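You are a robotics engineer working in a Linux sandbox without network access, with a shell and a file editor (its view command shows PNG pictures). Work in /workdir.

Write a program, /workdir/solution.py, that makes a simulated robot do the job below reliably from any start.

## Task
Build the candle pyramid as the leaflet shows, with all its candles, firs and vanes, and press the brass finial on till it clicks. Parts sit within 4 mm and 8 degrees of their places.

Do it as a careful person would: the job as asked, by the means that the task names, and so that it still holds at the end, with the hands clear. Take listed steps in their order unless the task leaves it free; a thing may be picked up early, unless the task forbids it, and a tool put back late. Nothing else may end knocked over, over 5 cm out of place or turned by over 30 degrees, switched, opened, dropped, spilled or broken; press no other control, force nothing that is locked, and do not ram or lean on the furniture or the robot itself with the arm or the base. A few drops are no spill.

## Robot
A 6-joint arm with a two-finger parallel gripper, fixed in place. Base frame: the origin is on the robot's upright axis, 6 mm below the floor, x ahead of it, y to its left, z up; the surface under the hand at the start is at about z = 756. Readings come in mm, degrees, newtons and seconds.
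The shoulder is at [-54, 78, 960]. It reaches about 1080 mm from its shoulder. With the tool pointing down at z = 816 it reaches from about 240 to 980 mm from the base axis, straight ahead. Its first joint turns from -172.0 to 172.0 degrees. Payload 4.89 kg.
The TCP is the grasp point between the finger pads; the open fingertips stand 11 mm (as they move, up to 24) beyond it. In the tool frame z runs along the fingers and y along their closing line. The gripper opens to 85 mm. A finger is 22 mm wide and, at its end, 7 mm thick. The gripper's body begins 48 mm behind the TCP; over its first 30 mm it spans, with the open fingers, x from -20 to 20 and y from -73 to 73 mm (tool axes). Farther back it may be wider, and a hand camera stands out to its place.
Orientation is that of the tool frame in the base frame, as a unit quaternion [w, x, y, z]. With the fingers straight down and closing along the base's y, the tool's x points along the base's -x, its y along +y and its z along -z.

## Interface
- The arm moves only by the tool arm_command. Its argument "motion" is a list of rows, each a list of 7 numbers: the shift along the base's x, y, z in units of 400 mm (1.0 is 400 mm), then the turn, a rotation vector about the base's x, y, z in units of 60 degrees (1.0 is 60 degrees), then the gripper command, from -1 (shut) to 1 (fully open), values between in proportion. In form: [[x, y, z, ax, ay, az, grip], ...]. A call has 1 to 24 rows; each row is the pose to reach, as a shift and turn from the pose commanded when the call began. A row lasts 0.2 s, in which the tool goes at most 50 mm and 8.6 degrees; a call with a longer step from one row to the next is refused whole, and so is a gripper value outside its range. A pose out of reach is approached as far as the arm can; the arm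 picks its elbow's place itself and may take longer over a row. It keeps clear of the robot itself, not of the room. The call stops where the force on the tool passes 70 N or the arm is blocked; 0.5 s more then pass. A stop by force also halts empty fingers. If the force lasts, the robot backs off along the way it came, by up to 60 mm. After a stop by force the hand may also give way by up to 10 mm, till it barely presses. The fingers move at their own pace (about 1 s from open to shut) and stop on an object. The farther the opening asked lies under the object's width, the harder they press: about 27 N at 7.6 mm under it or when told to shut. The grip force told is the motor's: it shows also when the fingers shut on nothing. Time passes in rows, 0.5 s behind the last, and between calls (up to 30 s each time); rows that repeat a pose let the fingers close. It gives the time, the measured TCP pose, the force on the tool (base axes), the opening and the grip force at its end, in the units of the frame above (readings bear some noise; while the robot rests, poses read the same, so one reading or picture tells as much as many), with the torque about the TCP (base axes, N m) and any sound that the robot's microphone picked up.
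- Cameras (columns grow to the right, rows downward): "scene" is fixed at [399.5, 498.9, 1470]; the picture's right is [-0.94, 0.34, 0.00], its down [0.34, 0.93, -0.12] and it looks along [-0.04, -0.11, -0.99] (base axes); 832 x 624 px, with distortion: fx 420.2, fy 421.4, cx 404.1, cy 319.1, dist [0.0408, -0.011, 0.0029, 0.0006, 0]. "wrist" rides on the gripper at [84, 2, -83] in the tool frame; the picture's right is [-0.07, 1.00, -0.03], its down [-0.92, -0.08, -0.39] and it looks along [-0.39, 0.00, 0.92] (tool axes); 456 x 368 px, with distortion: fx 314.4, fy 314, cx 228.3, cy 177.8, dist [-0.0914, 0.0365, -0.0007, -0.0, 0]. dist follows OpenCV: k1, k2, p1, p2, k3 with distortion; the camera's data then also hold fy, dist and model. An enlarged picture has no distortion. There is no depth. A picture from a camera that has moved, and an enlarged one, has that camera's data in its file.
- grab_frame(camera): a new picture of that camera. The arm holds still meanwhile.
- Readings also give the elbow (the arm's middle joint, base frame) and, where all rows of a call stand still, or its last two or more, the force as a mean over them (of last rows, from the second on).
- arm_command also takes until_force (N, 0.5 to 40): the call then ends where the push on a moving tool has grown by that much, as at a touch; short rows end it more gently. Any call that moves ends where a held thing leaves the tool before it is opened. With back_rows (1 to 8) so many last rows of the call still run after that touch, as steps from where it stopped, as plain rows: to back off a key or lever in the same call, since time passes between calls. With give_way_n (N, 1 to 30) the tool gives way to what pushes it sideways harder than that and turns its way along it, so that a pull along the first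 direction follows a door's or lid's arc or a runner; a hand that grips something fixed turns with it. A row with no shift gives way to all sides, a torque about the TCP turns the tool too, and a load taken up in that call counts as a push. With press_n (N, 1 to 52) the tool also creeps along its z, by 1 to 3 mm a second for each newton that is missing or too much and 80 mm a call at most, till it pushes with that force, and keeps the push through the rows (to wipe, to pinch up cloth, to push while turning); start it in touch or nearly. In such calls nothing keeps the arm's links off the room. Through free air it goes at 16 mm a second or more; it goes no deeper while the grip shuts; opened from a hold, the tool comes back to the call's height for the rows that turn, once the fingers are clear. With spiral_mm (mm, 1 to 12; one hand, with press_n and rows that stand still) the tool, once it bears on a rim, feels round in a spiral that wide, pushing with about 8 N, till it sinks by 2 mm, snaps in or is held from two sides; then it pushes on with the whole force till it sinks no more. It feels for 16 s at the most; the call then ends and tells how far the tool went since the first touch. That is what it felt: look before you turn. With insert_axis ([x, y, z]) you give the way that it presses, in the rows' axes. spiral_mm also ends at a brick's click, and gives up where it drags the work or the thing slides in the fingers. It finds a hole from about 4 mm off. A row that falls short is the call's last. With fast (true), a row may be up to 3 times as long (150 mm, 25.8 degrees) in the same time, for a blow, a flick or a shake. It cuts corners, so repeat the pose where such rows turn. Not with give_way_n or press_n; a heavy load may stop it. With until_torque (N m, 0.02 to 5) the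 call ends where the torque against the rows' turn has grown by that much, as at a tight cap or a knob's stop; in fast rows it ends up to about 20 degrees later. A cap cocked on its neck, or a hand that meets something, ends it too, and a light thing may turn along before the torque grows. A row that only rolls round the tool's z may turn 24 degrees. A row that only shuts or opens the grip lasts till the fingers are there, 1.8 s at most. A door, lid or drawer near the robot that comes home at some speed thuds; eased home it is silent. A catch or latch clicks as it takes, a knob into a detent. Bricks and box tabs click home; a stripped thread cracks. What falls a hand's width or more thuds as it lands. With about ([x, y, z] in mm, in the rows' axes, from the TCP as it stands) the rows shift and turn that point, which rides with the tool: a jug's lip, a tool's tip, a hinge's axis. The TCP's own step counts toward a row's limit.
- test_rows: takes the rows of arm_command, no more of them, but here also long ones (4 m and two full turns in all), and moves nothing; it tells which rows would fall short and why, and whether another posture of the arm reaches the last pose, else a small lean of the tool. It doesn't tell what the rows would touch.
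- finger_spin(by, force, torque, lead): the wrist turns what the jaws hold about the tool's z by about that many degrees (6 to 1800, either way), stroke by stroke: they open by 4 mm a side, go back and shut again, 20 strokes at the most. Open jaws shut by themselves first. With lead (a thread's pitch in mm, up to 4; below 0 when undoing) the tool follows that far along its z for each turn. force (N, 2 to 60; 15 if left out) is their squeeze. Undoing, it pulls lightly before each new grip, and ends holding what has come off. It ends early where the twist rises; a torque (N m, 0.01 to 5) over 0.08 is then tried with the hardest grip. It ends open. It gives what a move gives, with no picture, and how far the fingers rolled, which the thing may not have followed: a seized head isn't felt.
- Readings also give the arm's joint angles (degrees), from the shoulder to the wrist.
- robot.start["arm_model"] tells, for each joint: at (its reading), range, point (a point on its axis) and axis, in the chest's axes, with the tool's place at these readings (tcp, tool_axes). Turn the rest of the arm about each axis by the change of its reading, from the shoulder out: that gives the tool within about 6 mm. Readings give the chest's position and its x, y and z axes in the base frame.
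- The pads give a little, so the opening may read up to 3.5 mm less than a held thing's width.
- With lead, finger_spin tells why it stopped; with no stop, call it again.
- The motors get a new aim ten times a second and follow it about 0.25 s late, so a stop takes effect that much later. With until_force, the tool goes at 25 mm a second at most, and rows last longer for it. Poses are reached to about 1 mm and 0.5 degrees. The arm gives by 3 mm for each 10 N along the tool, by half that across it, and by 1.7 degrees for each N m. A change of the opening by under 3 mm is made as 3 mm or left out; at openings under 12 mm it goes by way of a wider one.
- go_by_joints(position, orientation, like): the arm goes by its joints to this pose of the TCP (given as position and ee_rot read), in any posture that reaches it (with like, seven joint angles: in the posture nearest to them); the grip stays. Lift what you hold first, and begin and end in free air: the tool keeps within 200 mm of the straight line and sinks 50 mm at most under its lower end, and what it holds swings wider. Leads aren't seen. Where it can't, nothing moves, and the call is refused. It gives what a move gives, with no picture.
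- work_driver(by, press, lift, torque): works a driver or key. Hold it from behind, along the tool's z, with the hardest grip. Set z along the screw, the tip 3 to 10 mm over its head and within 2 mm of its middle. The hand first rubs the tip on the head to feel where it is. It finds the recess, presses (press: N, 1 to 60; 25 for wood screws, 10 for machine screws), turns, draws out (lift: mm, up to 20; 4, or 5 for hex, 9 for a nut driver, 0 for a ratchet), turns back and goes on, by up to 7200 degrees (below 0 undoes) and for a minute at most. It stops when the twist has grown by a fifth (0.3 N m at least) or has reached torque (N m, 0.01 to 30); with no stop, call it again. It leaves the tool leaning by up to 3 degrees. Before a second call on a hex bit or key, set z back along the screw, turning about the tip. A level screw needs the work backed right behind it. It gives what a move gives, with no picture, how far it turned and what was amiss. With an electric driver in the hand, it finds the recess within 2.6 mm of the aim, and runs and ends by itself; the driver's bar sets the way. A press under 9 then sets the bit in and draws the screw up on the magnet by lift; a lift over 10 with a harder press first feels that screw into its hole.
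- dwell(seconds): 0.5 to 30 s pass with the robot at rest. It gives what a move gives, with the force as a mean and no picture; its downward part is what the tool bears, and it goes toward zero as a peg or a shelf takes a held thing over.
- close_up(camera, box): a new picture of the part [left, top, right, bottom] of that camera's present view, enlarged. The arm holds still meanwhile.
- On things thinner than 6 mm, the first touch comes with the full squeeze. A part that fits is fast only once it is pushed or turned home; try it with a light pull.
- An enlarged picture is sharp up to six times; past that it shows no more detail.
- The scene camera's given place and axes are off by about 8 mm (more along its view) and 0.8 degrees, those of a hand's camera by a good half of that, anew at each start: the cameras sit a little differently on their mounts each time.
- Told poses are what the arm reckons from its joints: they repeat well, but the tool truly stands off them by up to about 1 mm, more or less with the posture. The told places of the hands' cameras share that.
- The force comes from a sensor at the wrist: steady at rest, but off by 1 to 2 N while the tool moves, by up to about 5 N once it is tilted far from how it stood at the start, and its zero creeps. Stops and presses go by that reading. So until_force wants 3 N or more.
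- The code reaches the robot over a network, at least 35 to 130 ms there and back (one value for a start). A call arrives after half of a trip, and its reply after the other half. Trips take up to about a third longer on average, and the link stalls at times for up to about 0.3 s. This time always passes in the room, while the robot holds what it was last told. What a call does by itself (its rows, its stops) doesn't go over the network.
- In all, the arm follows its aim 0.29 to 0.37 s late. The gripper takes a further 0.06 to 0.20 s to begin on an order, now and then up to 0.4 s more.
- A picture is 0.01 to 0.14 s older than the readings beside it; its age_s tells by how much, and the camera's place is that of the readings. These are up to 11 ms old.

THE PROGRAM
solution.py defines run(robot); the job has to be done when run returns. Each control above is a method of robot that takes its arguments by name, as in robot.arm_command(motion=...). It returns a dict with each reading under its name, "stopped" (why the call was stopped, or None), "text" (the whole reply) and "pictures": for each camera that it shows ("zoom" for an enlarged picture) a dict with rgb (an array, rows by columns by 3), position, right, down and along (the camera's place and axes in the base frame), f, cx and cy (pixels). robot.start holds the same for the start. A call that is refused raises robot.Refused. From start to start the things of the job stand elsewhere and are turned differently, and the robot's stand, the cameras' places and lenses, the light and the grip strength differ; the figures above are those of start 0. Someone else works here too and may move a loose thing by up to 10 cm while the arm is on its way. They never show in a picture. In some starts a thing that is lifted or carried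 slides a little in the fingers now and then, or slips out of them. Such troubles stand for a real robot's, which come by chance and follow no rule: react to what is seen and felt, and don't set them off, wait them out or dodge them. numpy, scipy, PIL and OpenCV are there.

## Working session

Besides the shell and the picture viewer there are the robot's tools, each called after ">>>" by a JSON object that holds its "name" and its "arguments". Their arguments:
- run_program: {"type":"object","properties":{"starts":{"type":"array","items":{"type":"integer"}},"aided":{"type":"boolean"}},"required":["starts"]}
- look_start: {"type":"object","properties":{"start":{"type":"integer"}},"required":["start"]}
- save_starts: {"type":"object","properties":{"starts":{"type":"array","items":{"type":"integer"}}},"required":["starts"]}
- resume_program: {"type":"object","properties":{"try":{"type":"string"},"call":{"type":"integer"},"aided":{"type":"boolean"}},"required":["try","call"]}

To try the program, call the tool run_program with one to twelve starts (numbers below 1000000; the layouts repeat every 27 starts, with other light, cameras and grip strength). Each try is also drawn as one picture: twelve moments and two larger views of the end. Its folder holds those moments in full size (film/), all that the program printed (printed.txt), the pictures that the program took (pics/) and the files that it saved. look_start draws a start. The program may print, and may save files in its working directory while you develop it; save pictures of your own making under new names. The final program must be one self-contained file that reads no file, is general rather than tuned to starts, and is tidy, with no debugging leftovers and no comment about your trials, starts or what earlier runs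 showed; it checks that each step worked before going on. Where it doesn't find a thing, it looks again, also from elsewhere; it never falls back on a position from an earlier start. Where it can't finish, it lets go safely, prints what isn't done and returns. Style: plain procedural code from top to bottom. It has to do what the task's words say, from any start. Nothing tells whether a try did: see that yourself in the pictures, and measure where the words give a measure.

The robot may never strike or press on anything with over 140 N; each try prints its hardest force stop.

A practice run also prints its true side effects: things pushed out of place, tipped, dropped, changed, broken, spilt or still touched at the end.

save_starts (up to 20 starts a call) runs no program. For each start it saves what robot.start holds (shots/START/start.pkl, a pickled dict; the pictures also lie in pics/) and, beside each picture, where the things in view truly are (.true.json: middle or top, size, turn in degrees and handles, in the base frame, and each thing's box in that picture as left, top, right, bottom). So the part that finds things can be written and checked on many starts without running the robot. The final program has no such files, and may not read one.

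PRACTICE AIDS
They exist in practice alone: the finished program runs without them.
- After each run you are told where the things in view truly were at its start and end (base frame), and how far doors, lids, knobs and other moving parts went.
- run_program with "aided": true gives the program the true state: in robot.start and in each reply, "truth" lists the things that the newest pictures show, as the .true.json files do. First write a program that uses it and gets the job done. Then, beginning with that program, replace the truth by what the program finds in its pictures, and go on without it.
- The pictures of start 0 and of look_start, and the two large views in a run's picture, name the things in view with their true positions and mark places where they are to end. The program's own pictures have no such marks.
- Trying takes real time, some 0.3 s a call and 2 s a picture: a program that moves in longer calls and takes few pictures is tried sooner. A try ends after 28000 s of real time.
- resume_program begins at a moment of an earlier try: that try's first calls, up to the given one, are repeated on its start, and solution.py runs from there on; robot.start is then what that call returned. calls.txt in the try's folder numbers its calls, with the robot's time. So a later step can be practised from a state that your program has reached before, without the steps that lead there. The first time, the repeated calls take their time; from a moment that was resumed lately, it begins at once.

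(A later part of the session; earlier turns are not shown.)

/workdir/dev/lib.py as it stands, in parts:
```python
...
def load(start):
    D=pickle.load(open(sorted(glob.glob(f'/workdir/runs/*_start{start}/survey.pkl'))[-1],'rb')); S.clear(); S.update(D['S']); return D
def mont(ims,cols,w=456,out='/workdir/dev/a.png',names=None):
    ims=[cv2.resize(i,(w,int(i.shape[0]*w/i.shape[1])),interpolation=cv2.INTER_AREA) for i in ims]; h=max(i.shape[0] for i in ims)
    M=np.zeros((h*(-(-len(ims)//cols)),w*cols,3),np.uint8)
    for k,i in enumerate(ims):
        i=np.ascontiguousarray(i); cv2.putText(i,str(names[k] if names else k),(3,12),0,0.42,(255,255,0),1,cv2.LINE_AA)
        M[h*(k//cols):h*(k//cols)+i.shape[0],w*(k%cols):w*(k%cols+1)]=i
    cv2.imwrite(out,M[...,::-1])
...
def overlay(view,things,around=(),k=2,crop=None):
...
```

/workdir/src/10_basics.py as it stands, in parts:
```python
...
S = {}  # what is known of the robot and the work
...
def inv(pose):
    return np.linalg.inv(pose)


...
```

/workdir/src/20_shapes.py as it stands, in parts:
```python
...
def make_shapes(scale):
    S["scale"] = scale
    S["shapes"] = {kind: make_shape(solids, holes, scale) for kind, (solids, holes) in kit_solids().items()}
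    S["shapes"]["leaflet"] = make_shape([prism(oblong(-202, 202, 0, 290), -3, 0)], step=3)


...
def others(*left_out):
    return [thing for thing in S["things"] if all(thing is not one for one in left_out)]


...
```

View /workdir/runs/012_start113/film.png

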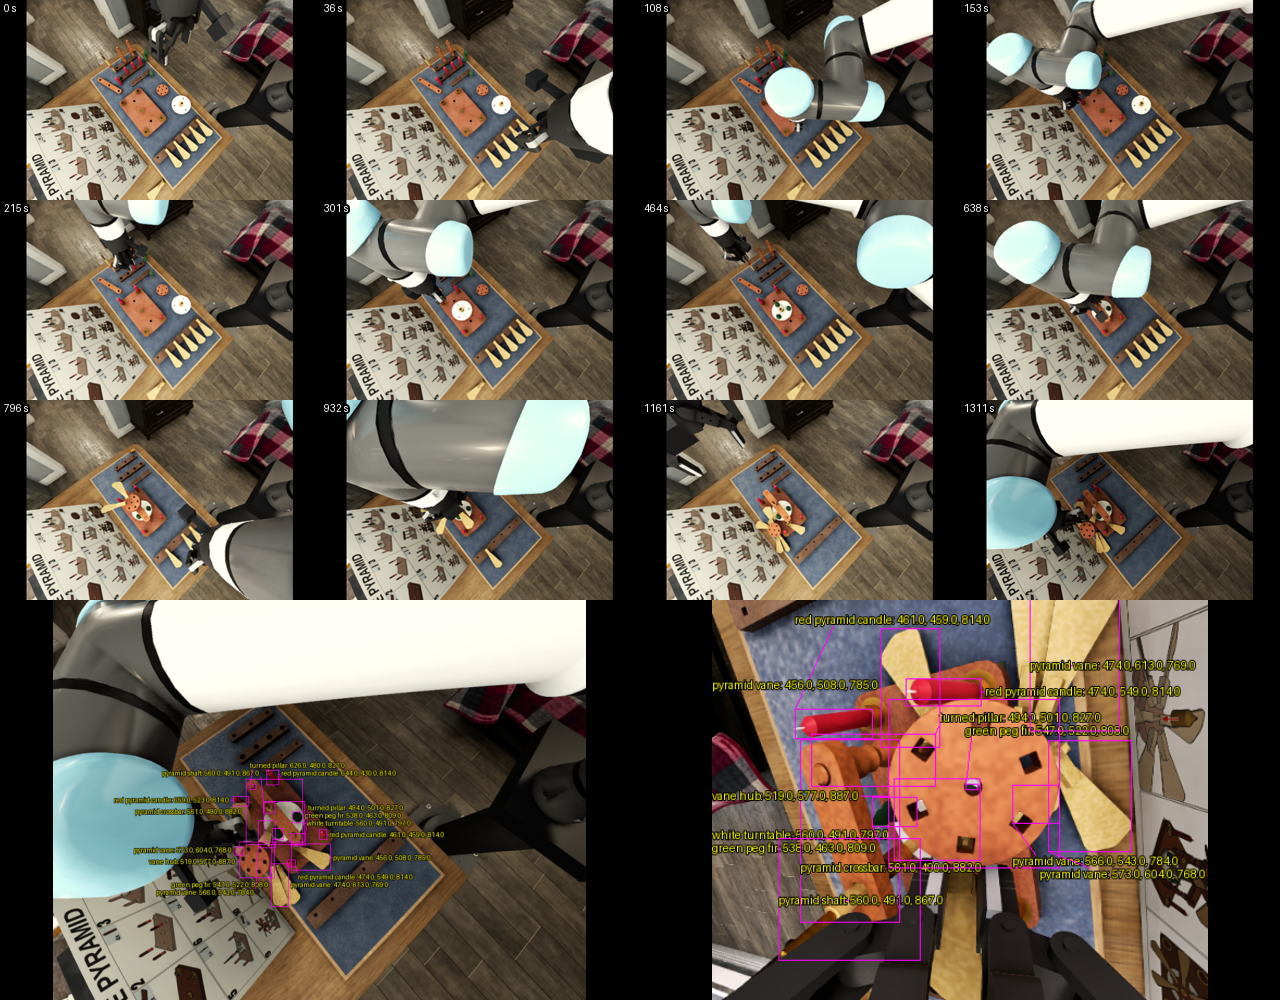

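```bash
cd /workdir && cat > dev/v.py <<'E'
"""v.py RUN COLS WIDTH n[:view][r] ... -> dev/a.png ; r = raw"""
exec(open('/workdir/dev/lib.py').read())
def getd(run,n):
    d=pickle.load(open(glob.glob(f'/workdir/runs/{run}*/d/{int(n):03d}.pkl')[0],'rb'))
    if S.get('scale')!=d['scale']: make_shapes(d['scale'])
    for t in d['things']+[d[k] for k in ('before','found') if k in d]: t['shape']=S['shapes'][t['kind']]
    S.update(ground=d['ground'],things=d['things'],base=d['things'][0],lost=[],held=None)
    if 'found' in d:
        d['me']=min((t for t in d['things'] if t['kind']==d['found']['kind']),key=lambda t:abs(t['pose']-d['before']['pose']).sum()); d['around']=others(d['me'])
    if d['views']: S['mount']=inv(d['views'][0]['tool'])@d['views'][0]['eye']
    return d
if __name__=='__main__' and sys.argv[0].endswith('v.py'):
    run,cols,w=sys.argv[1],int(sys.argv[2]),int(sys.argv[3]); ims=[];nm=[]
    for a in sys.argv[4:]:
        if '_' in a: run=a; continue
        raw=a.endswith('r'); a=a.rstrip('r'); n,*k=a.split(':'); d=getd(run,n)
        for v in ([d['views'][int(k[0])]] if k else d['views']):
            T=[] if raw else [d['found']] if d['tag'] in('fit','hold') else d['things']
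            ims.append(overlay(v,T,d.get('around',d['things'])+([d['me']] if 'me' in d and len(T)>1 else []))); nm.append(f"{n} {d['tag']}")
    mont(ims,cols,w,names=nm)
E
export OMP_NUM_THREADS=1; grep -E "over|stuck|hold|fit (base|turn|hub|shaft|pillar) 1" runs/012_start113/log.txt | cut -d' ' -f2- | sed -n '5,62p' | cut -c1-150;  grep -E "insert|seated|plan|PRINT|stuck|SLID" runs/012_start122/log.txt | cut -c1-170 | sed -n '10,34p'
```

```text
#8 fit shaft 1 d[0. 0. 0.] r[0. 0. 0.] s0.00 m0.00 n0 tilt0.2 z0.3
#12 hold d[-0.04 -0.36 -0.02] r[0.1 0.4 0.1] s0.66 | slid d[ 0.49 -0.39 -0.7 ] r[0.1 0.1 0. ] s0.68  m0.66
#13 fit base 1 d[-0.05 -0.35 -0.  ] r[-0. -0.  0.] s0.70 m0.70 n53 tilt0.0 z18.0
#14 hold d[0.28 0.05 0.01] r[-0.2  0.9 -0.1] s0.50 | slid d[-1.07  0.11  3.48] r[-0.2  0.4 -0. ] s0.68 SLID m0.68
#15 over
#16 stuck
#17 hold d[0.1  0.31 0.01] r[-0.  -0.   0.1] s0.61 | slid d[ 0.9   0.28 -0.83] r[-0.1 -0.6  0.1] s0.65  m0.61
#18 over
#22 hold d[ 0.35 -0.2   0.04] r[-0.4 -0.1 -0. ] s0.65 | slid d[ 0.19 -0.18  0.48] r[-0.3 -0.2 -0. ] s0.67  m0.65
#23 fit base 1 d[0.01 0.08 0.  ] r[ 0.  -0.  -0.1] s0.69 m0.69 n49 tilt0.0 z18.0
#24 hold d[0.1  0.26 0.02] r[ 0.2 -0.2  0.1] s0.61 | slid d[-0.32  0.29  0.59] r[0.2 0.  0.1] s0.63  m0.61
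#25 over
#27 fit shaft 1 d[-0.11 -0.1  -0.03] r[0.  0.2 0. ] s0.50 m0.27 n11 tilt0.2 z0.3
#31 hold d[ 0.2  -0.04  0.01] r[0.3 0.  0.2] s0.66 | slid d[ 0.73 -0.06 -0.55] r[ 0.3 -0.3  0.2] s0.68  m0.66
#32 fit base 1 d[-0.07  0.01 -0.  ] r[-0. -0.  0.] s0.67 m0.67 n49 tilt0.0 z18.0
#33 hold d[-0.15 -0.22 -0.01] r[ 0.1 -0.2 -0.2] s0.61 | slid d[-2.28 -0.13  2.24] r[ 0.2  1.3 -0.2] s0.63  m0.61
#34 over
#38 hold d[ 0.3  -0.5   0.02] r[ 0.1  0.1 -0. ] s0.92 | slid d[ 0.32 -0.51  0.05] r[0.1 0.1 0. ] s0.92  m0.92
#39 fit base 1 d[-0.28  0.18 -0.01] r[ 0. -0.  0.] s0.85 m0.85 n30 tilt0.0 z18.0
#40 hold d[-0.14 -0.01 -0.03] r[ 0.1 -0.  -0.1] s0.90 | slid d[-0.12 -0.01 -0.11] r[ 0.1 -0.  -0.1] s0.90  m0.89
#41 over
#45 hold d[ 0.06 -0.41  0.01] r[ 0.3 -0.1  0.2] s0.80 | slid d[-0.04 -0.41  0.14] r[ 0.3 -0.   0.2] s0.81  m1.00
#47 hold d[-0.2  -0.04 -0.01] r[0.1 0.1 0.1] s0.63 | slid d[-0.4  -0.03  0.17] r[0.  0.4 0.1] s0.65  m0.71
#48 over
#50 fit pillar 1 d[0. 0. 0.] r[0. 0. 0.] s0.00 m0.00 n0 tilt0.1 z0.8
#54 hold d[-0.04 -0.08  0.01] r[-0.  -0.3  0.1] s0.69 | slid d[-0.46 -0.07  0.52] r[ 0.  -0.1  0.2] s0.71  m0.86
#56 hold d[-0.43 -0.09 -0.03] r[ 0.1  0.1 -0.1] s0.76 | slid d[-0.71 -0.08  0.27] r[ 0.1  0.3 -0. ] s0.77  m0.95
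#57 over
#59 fit shaft 1 d[0. 0. 0.] r[0. 0. 0.] s0.00 m0.00 n0 tilt0.2 z0.3
#62 hold d[-0.22 -0.77 -0.02] r[ 0.4 -0.1  0.2] s0.63 | slid d[-0.22 -0.78 -0.05] r[ 0.5 -0.2  0.2] s0.66  m0.79
#64 hold d[-0.69  0.18 -0.05] r[ 0.1  0.1 -0.3] s0.58 | slid d[-1.09  0.2   0.31] r[ 0.1  0.2 -0.3] s0.62  m0.71
#65 over
#69 fit shaft 1 d[0.11 0.04 0.  ] r[-0.  0.  0.] s0.79 m0.79 n50 tilt0.1 z-0.3
#70 hold d[-0.15 -0.71 -0.01] r[0.2 0.1 0.1] s0.79 | slid d[-0.81 -0.68  0.79] r[0.2 0.5 0.1] s0.82  m0.79
#72 hold d[-0.05 -0.27  0.  ] r[ 0.1 -0.1 -0.4] s0.71 | slid d[-1.15 -0.24  1.8 ] r[ 0.1  0.2 -0.5] s0.75  m0.71
#73 over
#76 fit pillar 1 d[-0.03 -0.15  0.01] r[0.  0.1 0. ] s0.49 m0.62 n49 tilt0.1 z0.2
#77 hold d[-0.07  0.06 -0.02] r[0.3 0.1 0.1] s0.54 | slid d[ 0.46  0.05 -0.78] r[ 0.3 -0.3  0.1] s0.54  m0.68
#78 fit base 1 d[ 0.43 -0.1   0.  ] r[ 0.  -0.  -0.1] s0.53 m0.53 n50 tilt0.0 z18.0
#79 hold d[-0.59 -0.07 -0.07] r[-0.   0.1 -0.3] s0.49 | slid d[ 0.02 -0.06 -1.21] r[-0.1 -0.4 -0.3] s0.55 SLID m0.69
#80 over
#81 stuck
#82 hold d[0.39 0.   0.04] r[-0.1 -0.1  0.2] s0.55 | slid d[0.44 0.   0.19] r[-0.   0.   0.2] s0.58  m0.68
#83 over
#86 fit pillar 1 d[-0.02 -0.14  0.01] r[ 0.  0. -0.] s0.48 m0.60 n49 tilt0.2 z0.3
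#87 hold d[-0.21 -0.01 -0.03] r[-0.   0.1 -0.2] s0.59 | slid d[ 0.25 -0.03 -0.76] r[-0.1 -0.2 -0.4] s0.62  m0.73
#88 fit base 1 d[-0.46  0.06  0.  ] r[ 0. -0.  0.] s0.67 m0.67 n51 tilt0.0 z18.0
#89 hold d[ 0.31 -0.11  0.03] r[ 0.2 -0.1 -0.2] s0.55 | slid d[ 0.4  -0.14  0.03] r[ 0.2 -0.2 -0.2] s0.56  m0.68
#90 over
#94 hold d[-0.09 -0.83 -0.01] r[-0.2  0.1 -0.2] s0.83 | slid d[-0.09 -0.83 -0.15] r[-0.3  0.2 -0.2] s0.82  m0.83
#95 fit pillar 1 d[0. 0. 0.] r[0. 0. 0.] s0.00 m0.00 n0 tilt0.1 z3.5
#96 fit shaft 1 d[0. 0. 0.] r[0. 0. 0.] s0.00 m0.00 n0 tilt0.1 z36.9
#97 fit pillar 1 d[0. 0. 0.] r[0. 0. 0.] s0.00 m0.00 n0 tilt0.1 z3.2
#98 hold d[-0.17 -0.11  0.  ] r[-0.2  0.   0. ] s0.70 | slid d[-0.29 -0.1   0.11] r[-0.3  0.   0.1] s0.72  m0.70
#99 over
#100 stuck
#101 hold d[0.06 0.25 0.02] r[ 0.   0.2 -0. ] s0.67 | slid d[0.04 0.26 0.45] r[ 0.1 -0.1 -0. ] s0.72  m0.67
#102 over
[216|268|c128] insert candle 0 0 touched True height 3.63
[216|269|c129] #24 stuck
[222|289|c135] insert candle 1.2 0 touched True height 6.32
[222|291|c136] #27 stuck
[223|296|c138] #28 hold d[-0.02  0.17 -0.  ] r[ 0.  -0.1 -0.1] s0.57 | slid d[-4.67  0.34  6.7 ] r[ 0.3 11.1 -0.5] s0.65 SLID m0.65
[231|313|c143] insert candle -1.2 0 touched True height 0.14
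[240|322|c149] seated candle [-0.57  0.09  0.14] tilt 0.4 yaw 15.0
[240|322|c149] PRINT Trying again: the candle is not in its place.
[272|348|c168] plan candle [82. -7. 61.] cost 5 w 13.0 lean 11 seat 3 tip [ 0.   0.  32.1]
[293|373|c179] #36 hold d[-0.39  0.11 -0.04] r[-0.2 -0.3  0. ] s0.55 | slid d[-0.37  0.05 -0.22] r[-0.3 -0.4  0. ] s0.64 SLID m0.64
[299|382|c183] insert candle 0 0 touched True height 10.12
[299|382|c184] #38 stuck
[300|385|c186] #39 hold d[-0.11  0.2  -0.  ] r[ 0.7  0.1 -0.1] s0.45 | slid d[-5.45  0.01  6.38] r[0.2 9.9 0.2] s0.56 SLID m0.56
[309|398|c191] insert candle 0 0 touched True height 0.85
[318|406|c197] seated candle [ 4.41 -0.16 -1.54] tilt 9.2 yaw 113.2
[318|406|c197] PRINT Trying again: the candle is not in its place.
[331|418|c205] plan candle [181. -27.  38.] cost 3 w 13.0 lean 0 seat 2 tip [-0.   0.  32.1]
[363|466|c221] insert candle 0 0 touched True height -1.24
[372|474|c227] seated candle [-0.81 -0.22 -1.11] tilt 0.8 yaw -150.5
[382|483|c233] plan candle [-81.  -1.  61.] cost 5 w 13.0 lean 10 seat 3 tip [ 0.  -0.  32.1]
[398|503|c244] #53 hold d[-0.17 -0.08 -0.01] r[ 0.2 -0.  -0.5] s0.50 | slid d[-5.69  0.04  5.44] r[ 0.1  4.6 -0.6] s0.60 SLID m0.60
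[406|513|c249] insert candle 0 0 touched True height 6.87
[406|514|c250] #55 stuck
[407|517|c252] #56 hold d[0.07 0.13 0.02] r[-0.3  0.1 -0.2] s0.58 | slid d[-0.31  0.02  2.47] r[-0.1  7.3 -0.2] s0.66 SLID m0.66
[415|532|c257] insert candle 0 0 touched True height -0.64
```

```bash
cd /workdir && export OMP_NUM_THREADS=1; python3 dev/v.py 012_start113 4 440 3 5 14 14r 15r 16r 47 48r 72 79 80r 81r; grep -A14 "#14 hold" runs/012_start113/log.txt | grep mv | cut -c1-160; grep -A32 "#98 hold" runs/012_start113/log.txt | grep -E "mv|insert" | cut -c1-130
```

```text
[157|181|c92]   mv {'until_force': 3.5} [658.7 522.6 852.4] F [ 1.62 -0.35  1.95] w 13.3 stopped in row 12: the force on the tool changed by as much  
[163|193|c99]   mv {'until_force': 3.5} [658.8 522.7 849.4] F [ 1.48 -0.19 -0.17] w 13.3  
[166|206|c100]   mv {'until_force': 5} [658.7 522.7 839.5] F [0.82 0.34 2.85] w 13.3  
[611|789|c389]   mv {'until_force': 3.5} [559.2 492.8 959.4] F [ 0.51 -0.9   0.35] w 25.5  
[616|795|c390]   mv {'until_force': 5} [559.6 492.6 938.2] F [ 0.8 -0.5  0. ] w 25.5  
[617|801|c391]   mv {'until_force': 5} [559.7 493.3 936.8] F [ 0.6 -0.9  0.5] w 25.5 stopped in row 7: the force on the tool chang
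[617|801|c391] insert crossbar 0 0 touched True height 33.38
[623|815|c398]   mv {'until_force': 3.5} [559.6 493.  937. ] F [ 0.1 -1.4  0.1] w 25.5 stopped in row 8: the force on the tool cha
[623|815|c398] insert crossbar 0 0 touched True height 33.55
[630|829|c405]   mv {'until_force': 3.5} [560.5 491.  934.2] F [ 0.71 -0.39 -0.8 ] w 25.5  
[634|837|c406]   mv {'until_force': 5} [560.5 491.6 915.4] F [ 0.1 -0.7 -0.4] w 25.5  
[638|852|c407]   mv {'until_force': 5} [561.3 492.1 903.3] F [-0.1 -0.4 -0.6] w 25.5 stopped in row 16: the force on the tool chan
[638|852|c407] insert crossbar 1.2 0 touched True height -0.15
[657|871|c423]   mv {'until_force': 6} [556.2 341.1 797.7] F [ 0.32 -0.79 -0.31] w 68.8  
[660|873|c424]   mv {'until_force': 5} [556.3 342.2 780.7] F [ 1.27 -0.58 -1.08] w 68.8  
[673|896|c434]   mv {'until_force': 3.5} [560.5 491.4 955.4] F [ 0.52 -0.92 -0.4 ] w 62.9  
[677|900|c435]   mv {'until_force': 5} [560.8 490.9 939.7] F [ 0.8 -1.4 -0.3] w 62.9  
[680|907|c436]   mv {'until_force': 5} [561.1 491.2 930.7] F [ 0.8 -0.7  0.2] w 62.9 stopped in row 14: the force on the tool chan
```

View /workdir/dev/a.png

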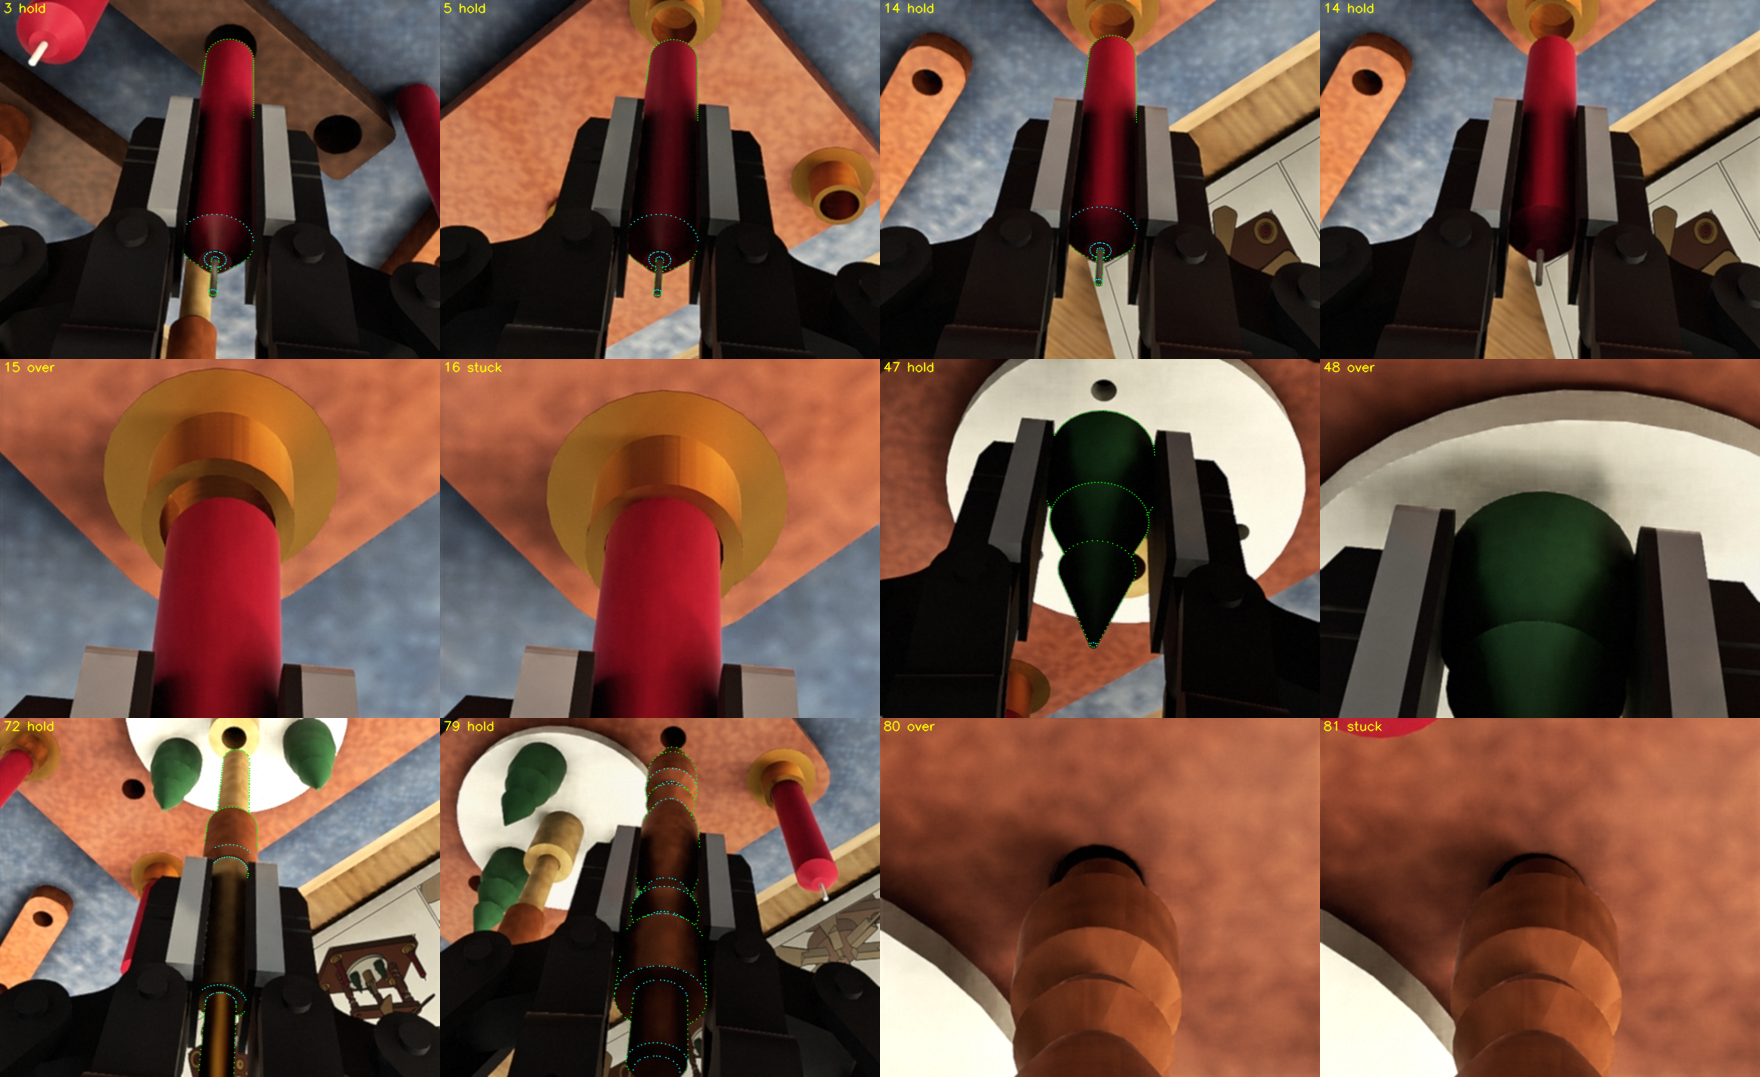

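```bash
cd /workdir && ls && wc -l src/*.py dev/*.py && cat src/10_basics.py src/20_shapes.py
```

```text
__pycache__
cache
dev
pics
runs
shots
solution.py
src
start0
   143 src/10_basics.py
   185 src/20_shapes.py
   103 src/30_robot.py
    89 src/35_clear.py
   151 src/40_fit.py
   182 src/45_search.py
   119 src/50_survey.py
   118 src/60_plan.py
    83 src/70_places.py
   109 src/75_look.py
   194 src/80_steps.py
    52 dev/ba.py
    42 dev/dims.py
    21 dev/gather.py
    54 dev/hooks.py
    56 dev/lib.py
    12 dev/mont.py
    24 dev/ortho.py
    25 dev/rect.py
    17 dev/sheet.py
    17 dev/show.py
    15 dev/t_base.py
     9 dev/t_cal.py
    23 dev/t_dims.py
     9 dev/t_mat.py
    17 dev/t_plan.py
    14 dev/t_search.py
    15 dev/t_view.py
    20 dev/v.py
    54 dev/x.py
  1972 total
"""Builds the candle pyramid: finds every part with the hand camera, plans a grasp, fits it and checks it."""
import functools
import itertools

import cv2
import numpy as np
from scipy.optimize import least_squares
from scipy.spatial import ConvexHull, cKDTree
from scipy.spatial.transform import Rotation

# Lengths are in mm and angles in degrees. A pose is a 4 x 4 matrix.
X, Y, Z = np.eye(3)
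S = {}  # what is known of the robot and the work


# ---------------------------------------------------------------- poses

def shift(x=0.0, y=0.0, z=0.0):
    pose = np.eye(4)
    pose[:3, 3] = x, y, z
    return pose


def turn(vector):
    pose = np.eye(4)
    pose[:3, :3] = cv2.Rodrigues(np.radians(vector))[0]
    return pose


def inv(pose):
    return np.linalg.inv(pose)


def carry(pose, points):
    return np.asarray(points) @ pose[:3, :3].T + pose[:3, 3]


def norm(vectors):
    return np.sqrt((np.asarray(vectors) ** 2).sum(-1))


def unit(vectors):
    return vectors / np.maximum(norm(vectors), 1e-9)[..., None]


def wrap(angle, period=360):
    return (angle + period / 2) % period - period / 2


def bearing(vector):
    return np.degrees(np.arctan2(vector[1], vector[0]))


def angle_between(a, b):
    return np.degrees(np.arccos(np.clip((unit(a) * unit(b)).sum(-1), -1, 1)))


def turn_between(a, b):
    return Rotation.from_matrix(b[:3, :3] @ a[:3, :3].T).as_rotvec(degrees=True)


def turn_about(point, vector):
    return shift(*point) @ turn(vector) @ shift(*-np.asarray(point))


def level(pose):
    """The pose with the same place and heading, stood upright."""
    return shift(*pose[:3, 3]) @ turn(Z * bearing(pose[:3, 0]))


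def line(a, b, step=45.0):
    """Poses from a (left out) straight to b, no farther apart than one row may go."""
    way, twist = b[:3, 3] - a[:3, 3], turn_between(a, b)
    count = int(max(1, np.ceil(norm(way) / step), np.ceil(norm(twist) / 8)))
    return [shift(*way * t) @ turn_about(a[:3, 3], twist * t) @ a for t in np.arange(1, count + 1) / count]


# ---------------------------------------------------------------- the arm's geometry

def read_arm(start):
    model = start["arm_model"]
    point, axis = np.array(model["point"]), np.array(model["axis"])
    S["shoulder"] = point[0] + start["chest position"]
    S["offset"] = (point[5] - point[0]) @ axis[1]
    S["upper"], S["fore"] = norm(np.cross(point[[3, 4]] - point[[1, 3]], axis[1]))
    S["wrist"] = abs((point[6] - point[5]) @ axis[5])
    S["hand"] = (np.array(model["tcp"]) - point[5]) @ axis[6]
    S["limits"] = np.delete(model["range"], 2, axis=0)


def posture(poses):
    """Joint angles for tool poses (elbow up), the stretch that the arm has to spare, and the wrist's axes."""
    poses = np.asarray(poses).reshape(-1, 4, 4)
    x, z = poses[:, :3, 0], poses[:, :3, 2]
    centre = poses[:, :3, 3] - S["hand"] * z - S["shoulder"]
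    pan = np.arctan2(centre[:, 1], centre[:, 0]) - np.arcsin(np.minimum(1, S["offset"] / norm(centre[:, :2])))
    ahead = np.c_[np.cos(pan), np.sin(pan), 0 * pan]
    side = np.cross(Z, ahead)
    link = unit(np.cross(side, z))
    joint = centre + S["wrist"] * link
    out, up = (joint * ahead).sum(1), joint[:, 2]
    span, a, b = np.hypot(out, up), S["upper"], S["fore"]
    elbow = np.arccos(np.clip((span ** 2 - a * a - b * b) / (2 * a * b), -1, 1))
    lift = np.arctan2(out, up) - np.arctan2(b * np.sin(elbow), a + b * np.cos(elbow))
    bend = lift + elbow - np.arctan2(link[:, 2], -(link * ahead).sum(1))
    swing = np.arccos(np.clip((side * z).sum(1), -1, 1))
    roll = np.arctan2((np.cross(link, x) * z).sum(1), (link * x).sum(1))
    return np.degrees(np.c_[pan, lift, elbow, bend, swing, roll]), a + b - span, side, link


def pose_at(joints):
    pan, lift, elbow, bend, swing, roll = joints
    return (shift(*S["shoulder"]) @ turn(Z * pan) @ turn(Y * lift) @ shift(0, S["offset"], S["upper"])
            @ turn(Y * elbow) @ shift(z=S["fore"]) @ turn(-Y * bend) @ shift(x=S["wrist"])
            @ turn(X * (90 - swing)) @ turn(Y * 180) @ turn(Z * roll) @ shift(z=S["hand"]))


def reachable(poses, spare=1.0):
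    joints, stretch, _, _ = posture(poses)
    inside = ((joints > S["limits"][:, 0] + 2) & (joints < S["limits"][:, 1] - 2)).all(1)
    unfolded = (joints[:, 2] < 152) & (joints[:, 1] > -40) & (abs(joints[:, 4] - 90) < 65)
    return inside & unfolded & (stretch >= spare)


def drawn_in(pose, spare):
    """The pose, moved level toward the robot as far as it takes to leave that much stretch to spare."""
    for _ in range(12):
        short = spare - posture(pose)[1][0]
        if short < 0.02:
            break
        pose = shift(*unit((S["shoulder"] - pose[:3, 3])[:2]) * short) @ pose
    return pose


def sweep(a, b):
    """Poses from a (left out) to b with all joints turning evenly."""
    first, last = posture([a, b])[0]
    fine = np.array([pose_at(first + (last - first) * t) for t in np.linspace(0, 1, 13)])
    pace = max(max(norm(q[:3, 3] - p[:3, 3]) / 45, norm(turn_between(p, q)) / 7.8) for p, q in zip(fine, fine[1:]))
    count = max(1, int(np.ceil(12 * pace)))
    return [pose_at(first + (last - first) * t) for t in np.arange(1, count) / count] + [b]


# ---------------------------------------------------------------- shapes

def circle(radius, x=0.0, y=0.0):
    angles = np.radians(np.arange(0, 360, 7.5))
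    return np.c_[np.cos(angles), np.sin(angles)] * radius + [x, y]


def oblong(x0, x1, y0, y1):
    return np.array([[x0, y0], [x1, y0], [x1, y1], [x0, y1]], float)


def rounded(length, width, radius):
    corners = oblong(length / 2 - radius, radius - length / 2, width / 2 - radius, radius - width / 2)
    return np.vstack([np.roll(circle(radius, *corner), -12 * k, 0)[:13:2] for k, corner in enumerate(corners)])


def ring(outline, z):
    return np.c_[outline, np.full(len(outline), z)]


def prism(outline, bottom, top):
    """A solid is a stack of rings."""
    return np.array([ring(outline, bottom), ring(outline, top)])


def lathe(profile, x=0.0, y=0.0):
    return np.array([ring(circle(radius, x, y), z) for radius, z in profile])


def spread(starts, ends, step):
    """Points spread evenly over line segments, the segment of each and the length that it stands for."""
    counts = np.ceil(norm(ends - starts) / step).astype(int)
    which = np.repeat(np.arange(len(starts)), counts)
    share = (np.arange(len(which)) - (counts.cumsum() - counts)[which] + 0.5) / counts[which]
    return starts[which] + (ends - starts)[which] * share[:, None], which, norm(ends - starts)[which] / counts[which]


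def solid_edges(rings):
    """All edges of a solid: their ends and the normals of the two faces that meet there."""
    onward = np.roll(rings, -1, 1)
    walls = unit(np.cross((onward - rings)[:-1], np.diff(rings, axis=0)))
    lid = np.broadcast_to(unit(np.cross(rings[0], onward[0]).sum(0)), rings[:1].shape)
    faces = np.vstack([-lid, walls, lid])
    return np.vstack([np.stack([rings, onward, faces[:-1], faces[1:]], 2).reshape(-1, 4, 3),
                      np.stack([rings[:-1], rings[1:], walls, np.roll(walls, 1, 1)], 2).swapaxes(0, 1).reshape(-1, 4, 3)])


def make_shape(solids, holes=(), scale=1.0, step=1.0):
    """Edge points to fit to pictures, convex pieces that hide things, and skin points to keep clear of."""
    solids = [solid * scale for solid in solids]
    edges = [solid_edges(solid) for solid in solids]
    plain = sum(map(len, edges))
    for rim in holes:
        onward = np.roll(rim, -1, 0)
        facing_out = np.broadcast_to(unit(np.cross(rim, onward).sum(0)), rim.shape)
        edges.append(np.stack([rim * scale, onward * scale, facing_out, facing_out], 1))
    edges = np.vstack(edges)
    points, which, lengths = spread(edges[:, 0], edges[:, 1], step)
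    planes, skin = [], []
    for solid in solids:
        solid = solid[:, ::3 if solid.shape[1] == 48 and np.ptp(solid[..., 0]) < 40 else 1]
        for pair in zip(solid, solid[1:]):
            if norm(pair[0].mean(0) - pair[1].mean(0)) > 1.6:
                planes.append(np.unique(ConvexHull(np.vstack(pair)).equations.round(4), axis=0))
        closed = np.vstack([0 * solid[:1] + solid[0].mean(0), solid, 0 * solid[:1] + solid[-1].mean(0)])
        for low, high in zip(closed, closed[1:]):
            for share in np.linspace(0, 1, 2 + int(norm(high - low).max() / (2 * step))):
                hoop = low + (high - low) * share
                skin += [hoop, spread(hoop, np.roll(hoop, -1, 0), 2 * step)[0]]
    skin = np.vstack(skin)
    skin = skin[np.unique(np.floor(skin / (3 * step)), axis=0, return_index=True)[1]]
    corners = np.vstack([solid.reshape(-1, 3) for solid in solids])
    corners = corners[ConvexHull(corners).vertices]
    middle = (corners.min(0) + corners.max(0)) / 2
    return {"points": points, "lengths": lengths, "along": unit(edges[:, 1] - edges[:, 0])[which],
            "faces": edges[which, 2:], "sharp": (angle_between(edges[:, 2], edges[:, 3]) > 35)[which],
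            "rim": which >= plain, "planes": np.vstack(planes), "pieces": np.cumsum([0, *map(len, planes[:-1])]),
            "skin": skin, "corners": corners, "middle": middle, "radius": norm(corners - middle).max()}


# The kit at its full size; the base tells the size of the one on the table.
CUPS = [(94, 48), (-94, 48), (94, -48), (-94, -48)]
POSTS = [(68, 0), (-68, 0)]
FIR_SEATS = [turn(Z * angle) @ shift(35, 0, 8) for angle in (0, 120, 240)]
VANE_SEATS = [turn(Z * angle) @ shift(23, 0, 16) for angle in (0, 180, 60, 240, 120, 300)]
RACKS = {"vane rack": (290, 36, 13.4), "fir rack": (140, 26, 7.6), "candle rack": (171, 28, 15.3),
         "pillar rack": (150, 28, 14)}
PILLAR = [(4.1, 0), (5.5, 1.4), (5.5, 14.3), (9.3, 14.3), (9.3, 28.5), (6.1, 32.6), (8.4, 38.5), (6.1, 44.5), (9.3, 55.6)]
PROFILES = {
    "cup": [(16, 0), (16, 0.6), (9.8, 0.6), (9.8, 14.1)],
    "pin": [(12.7, 0), (12.7, 3), (3, 3), (3, 13.6), (1.8, 15)],
    "candle": [(5.5, 0), (7, 1.5), (7, 70), (2, 74), (0.7, 74), (0.7, 81)],
    "turntable": [(50, 0), (50, 8), (10.5, 8), (10.5, 34)],
    "fir": [(1.7, 0), (3, 1.3), (3, 6.8), (11.5, 6.8), (11.5, 18.7), (6.5, 28), (9.5, 28), (4, 40), (6.8, 40), (0.5, 55)],
    "shaft": [(3.5, 0), (5, 1.5), (5, 47.6), (7.5, 50), (7.5, 70), (5, 72), (5, 115), (3, 115), (3, 142), (2.2, 143)],
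    "pillar": PILLAR + [(radius, 129 - z) for radius, z in PILLAR[::-1]],
    "hub": [(31.8, 0), (31.8, 16)],
    "finial": [(9, 0), (9, 23.9), (3.9, 29.1), (0.6, 36)],
}
BLADE = [(20.3, 8), (81.8, 20), (87.6, 17.2), (93.4, 2.6)]
ROUND = ("candle", "fir", "shaft", "pillar", "finial")
# Colours as log(red / green) and log(blue / green): the palest and the deepest shade, and the tolerance.
COLOURS = {"red": ((1.4, 0), (2.2, 0.3), 0.55), "green": ((-0.5, -0.45), (-0.8, -0.7), 0.3),
           "white": ((0, 0), (0.02, -0.04), 0.12), "orange": ((0.37, -0.38), (0.72, -0.72), 0.22),
           "pale": ((0.05, -0.24), (0.2, -0.52), 0.15), "honey": ((0.15, -0.42), (0.6, -0.85), 0.22),
           "brass": ((0.2, -0.85), (0.45, -2), 0.4), "brown": ((0.28, -0.22), (0.5, -0.42), 0.2),
           "blue": ((-0.06, 0.1), (-0.3, 0.4), 0.12)}
PAINT = {"candle": "red", "fir": "green", "turntable": "white", "shaft": "honey", "vane": "pale", "finial": "brass",
         "leaflet": "white", **dict.fromkeys(RACKS, "brown"),
         **dict.fromkeys(("base", "pillar", "crossbar", "hub"), "orange")}
FAINT = {"finial": 0.6, "fir": 0.8, "pillar": 0.8}  # the share of their edges that show
STEPS = {"candle": 4, "turntable": 1, "fir": 3, "shaft": 1, "pillar": 2, "crossbar": 1, "hub": 1, "vane": 6, "finial": 1}
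PERIOD = {"turntable": 120, "hub": 60, "crossbar": 180, **dict.fromkeys(RACKS, 180)}
MAT, MAT_BORDER, MAT_THICKNESS, BASE_THICKNESS = (359, 164), 7, 8, 18


def kit_solids():
    """For each kind of thing, its solids and the rims of its holes."""
    square = ring(oblong(-1, 1, -1, 1) * 3.33, 0)
    hub_holes = [ring(circle(3.35), 16)] + [carry(seat, square) for seat in VANE_SEATS]
    kit = {kind: ([lathe(PROFILES[kind])], []) for kind in ("candle", "fir", "shaft", "pillar")}
    kit["base"] = ([prism(rounded(229.6, 137.8, 16), -17, 0), lathe(PROFILES["pin"])]
                   + [lathe(PROFILES["cup"], *cup) for cup in CUPS],
                   [ring(circle(5.8, *post), 0) for post in POSTS] + [ring(circle(7.3, *cup), 14.1) for cup in CUPS])
    kit["turntable"] = ([lathe(PROFILES["turntable"])],
                        [ring(circle(5.15), 34)] + [carry(seat, ring(circle(3.25), 0)) for seat in FIR_SEATS])
    kit["crossbar"] = ([prism(rounded(167.7, 25.8, 11.7), 0, 12)],
                       [ring(circle(5.2), 12)] + [ring(circle(5.7, *post), 12) for post in POSTS])
    kit["hub"] = ([lathe(PROFILES["hub"])], hub_holes)
    kit["vane"] = ([prism(oblong(-4.5, 30, -5.8, 5.8), 0, 10.4), prism(oblong(-3, 3, -3, 3), -13, 0),
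                    carry(shift(z=5.2) @ turn(X * 27.5), prism([(x, -y) for x, y in BLADE] + BLADE[::-1], -1.1, 1.1))], [])
    kit["finial"] = ([lathe(PROFILES["finial"])], [ring(circle(3.3), 0)[::-1]])
    for kind, (length, width, height) in RACKS.items():
        kit[kind] = ([prism(rounded(length, width, 4), 0, height)], [])
    return kit


def make_shapes(scale):
    S["scale"] = scale
    S["shapes"] = {kind: make_shape(solids, holes, scale) for kind, (solids, holes) in kit_solids().items()}
    S["shapes"]["leaflet"] = make_shape([prism(oblong(-202, 202, 0, 290), -3, 0)], step=3)


def fingertip(width):
    """How far the fingertips stand beyond the TCP at this opening."""
    return np.sqrt(57.15 ** 2 - (width / 2 - 6) ** 2) - 33.15


def finger_boxes(width):
    """Pad, its support and the links of the finger on the tool's +y side, each as its low and its high corner."""
    y, z = width / 2, fingertip(width)
    return np.array([[(-11, y, z - 37.5), (11, y + 7, z)], [(-7.5, y + 7, z - 40), (7.5, y + 13.5, z - 6.5)],
                     [(-14, y + 1, z - 60), (14, y + 25, z - 37)], [(-19, y + 1, -95), (19, y + 42, z - 43)]])


@functools.cache
def hand_shape(width):
    boxes = [prism(oblong(low[0] - 1, high[0] + 1, low[1] - 0.6, high[1] + 1), low[2], high[2] + 1)
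             for low, high in finger_boxes(width)]
    return make_shape(boxes + [carry(turn(Z * 180), box) for box in boxes], step=20)


def new_thing(kind, pose):
    return {"kind": kind, "pose": pose, "shape": S["shapes"][kind], "built": False}


def middle_of(thing):
    return carry(thing["pose"], thing["shape"]["middle"])


def corners_of(thing):
    return carry(thing["pose"], thing["shape"]["corners"])


def others(*left_out):
    return [thing for thing in S["things"] if all(thing is not one for one in left_out)]


def depth_in(thing, points):
    """How deep the points lie inside the thing; outside it this is negative."""
    shape = thing["shape"]
    heights = carry(inv(thing["pose"]), points) @ shape["planes"][:, :3].T + shape["planes"][:, 3]
    return -np.maximum.reduceat(heights, shape["pieces"], 1).min(1)
```

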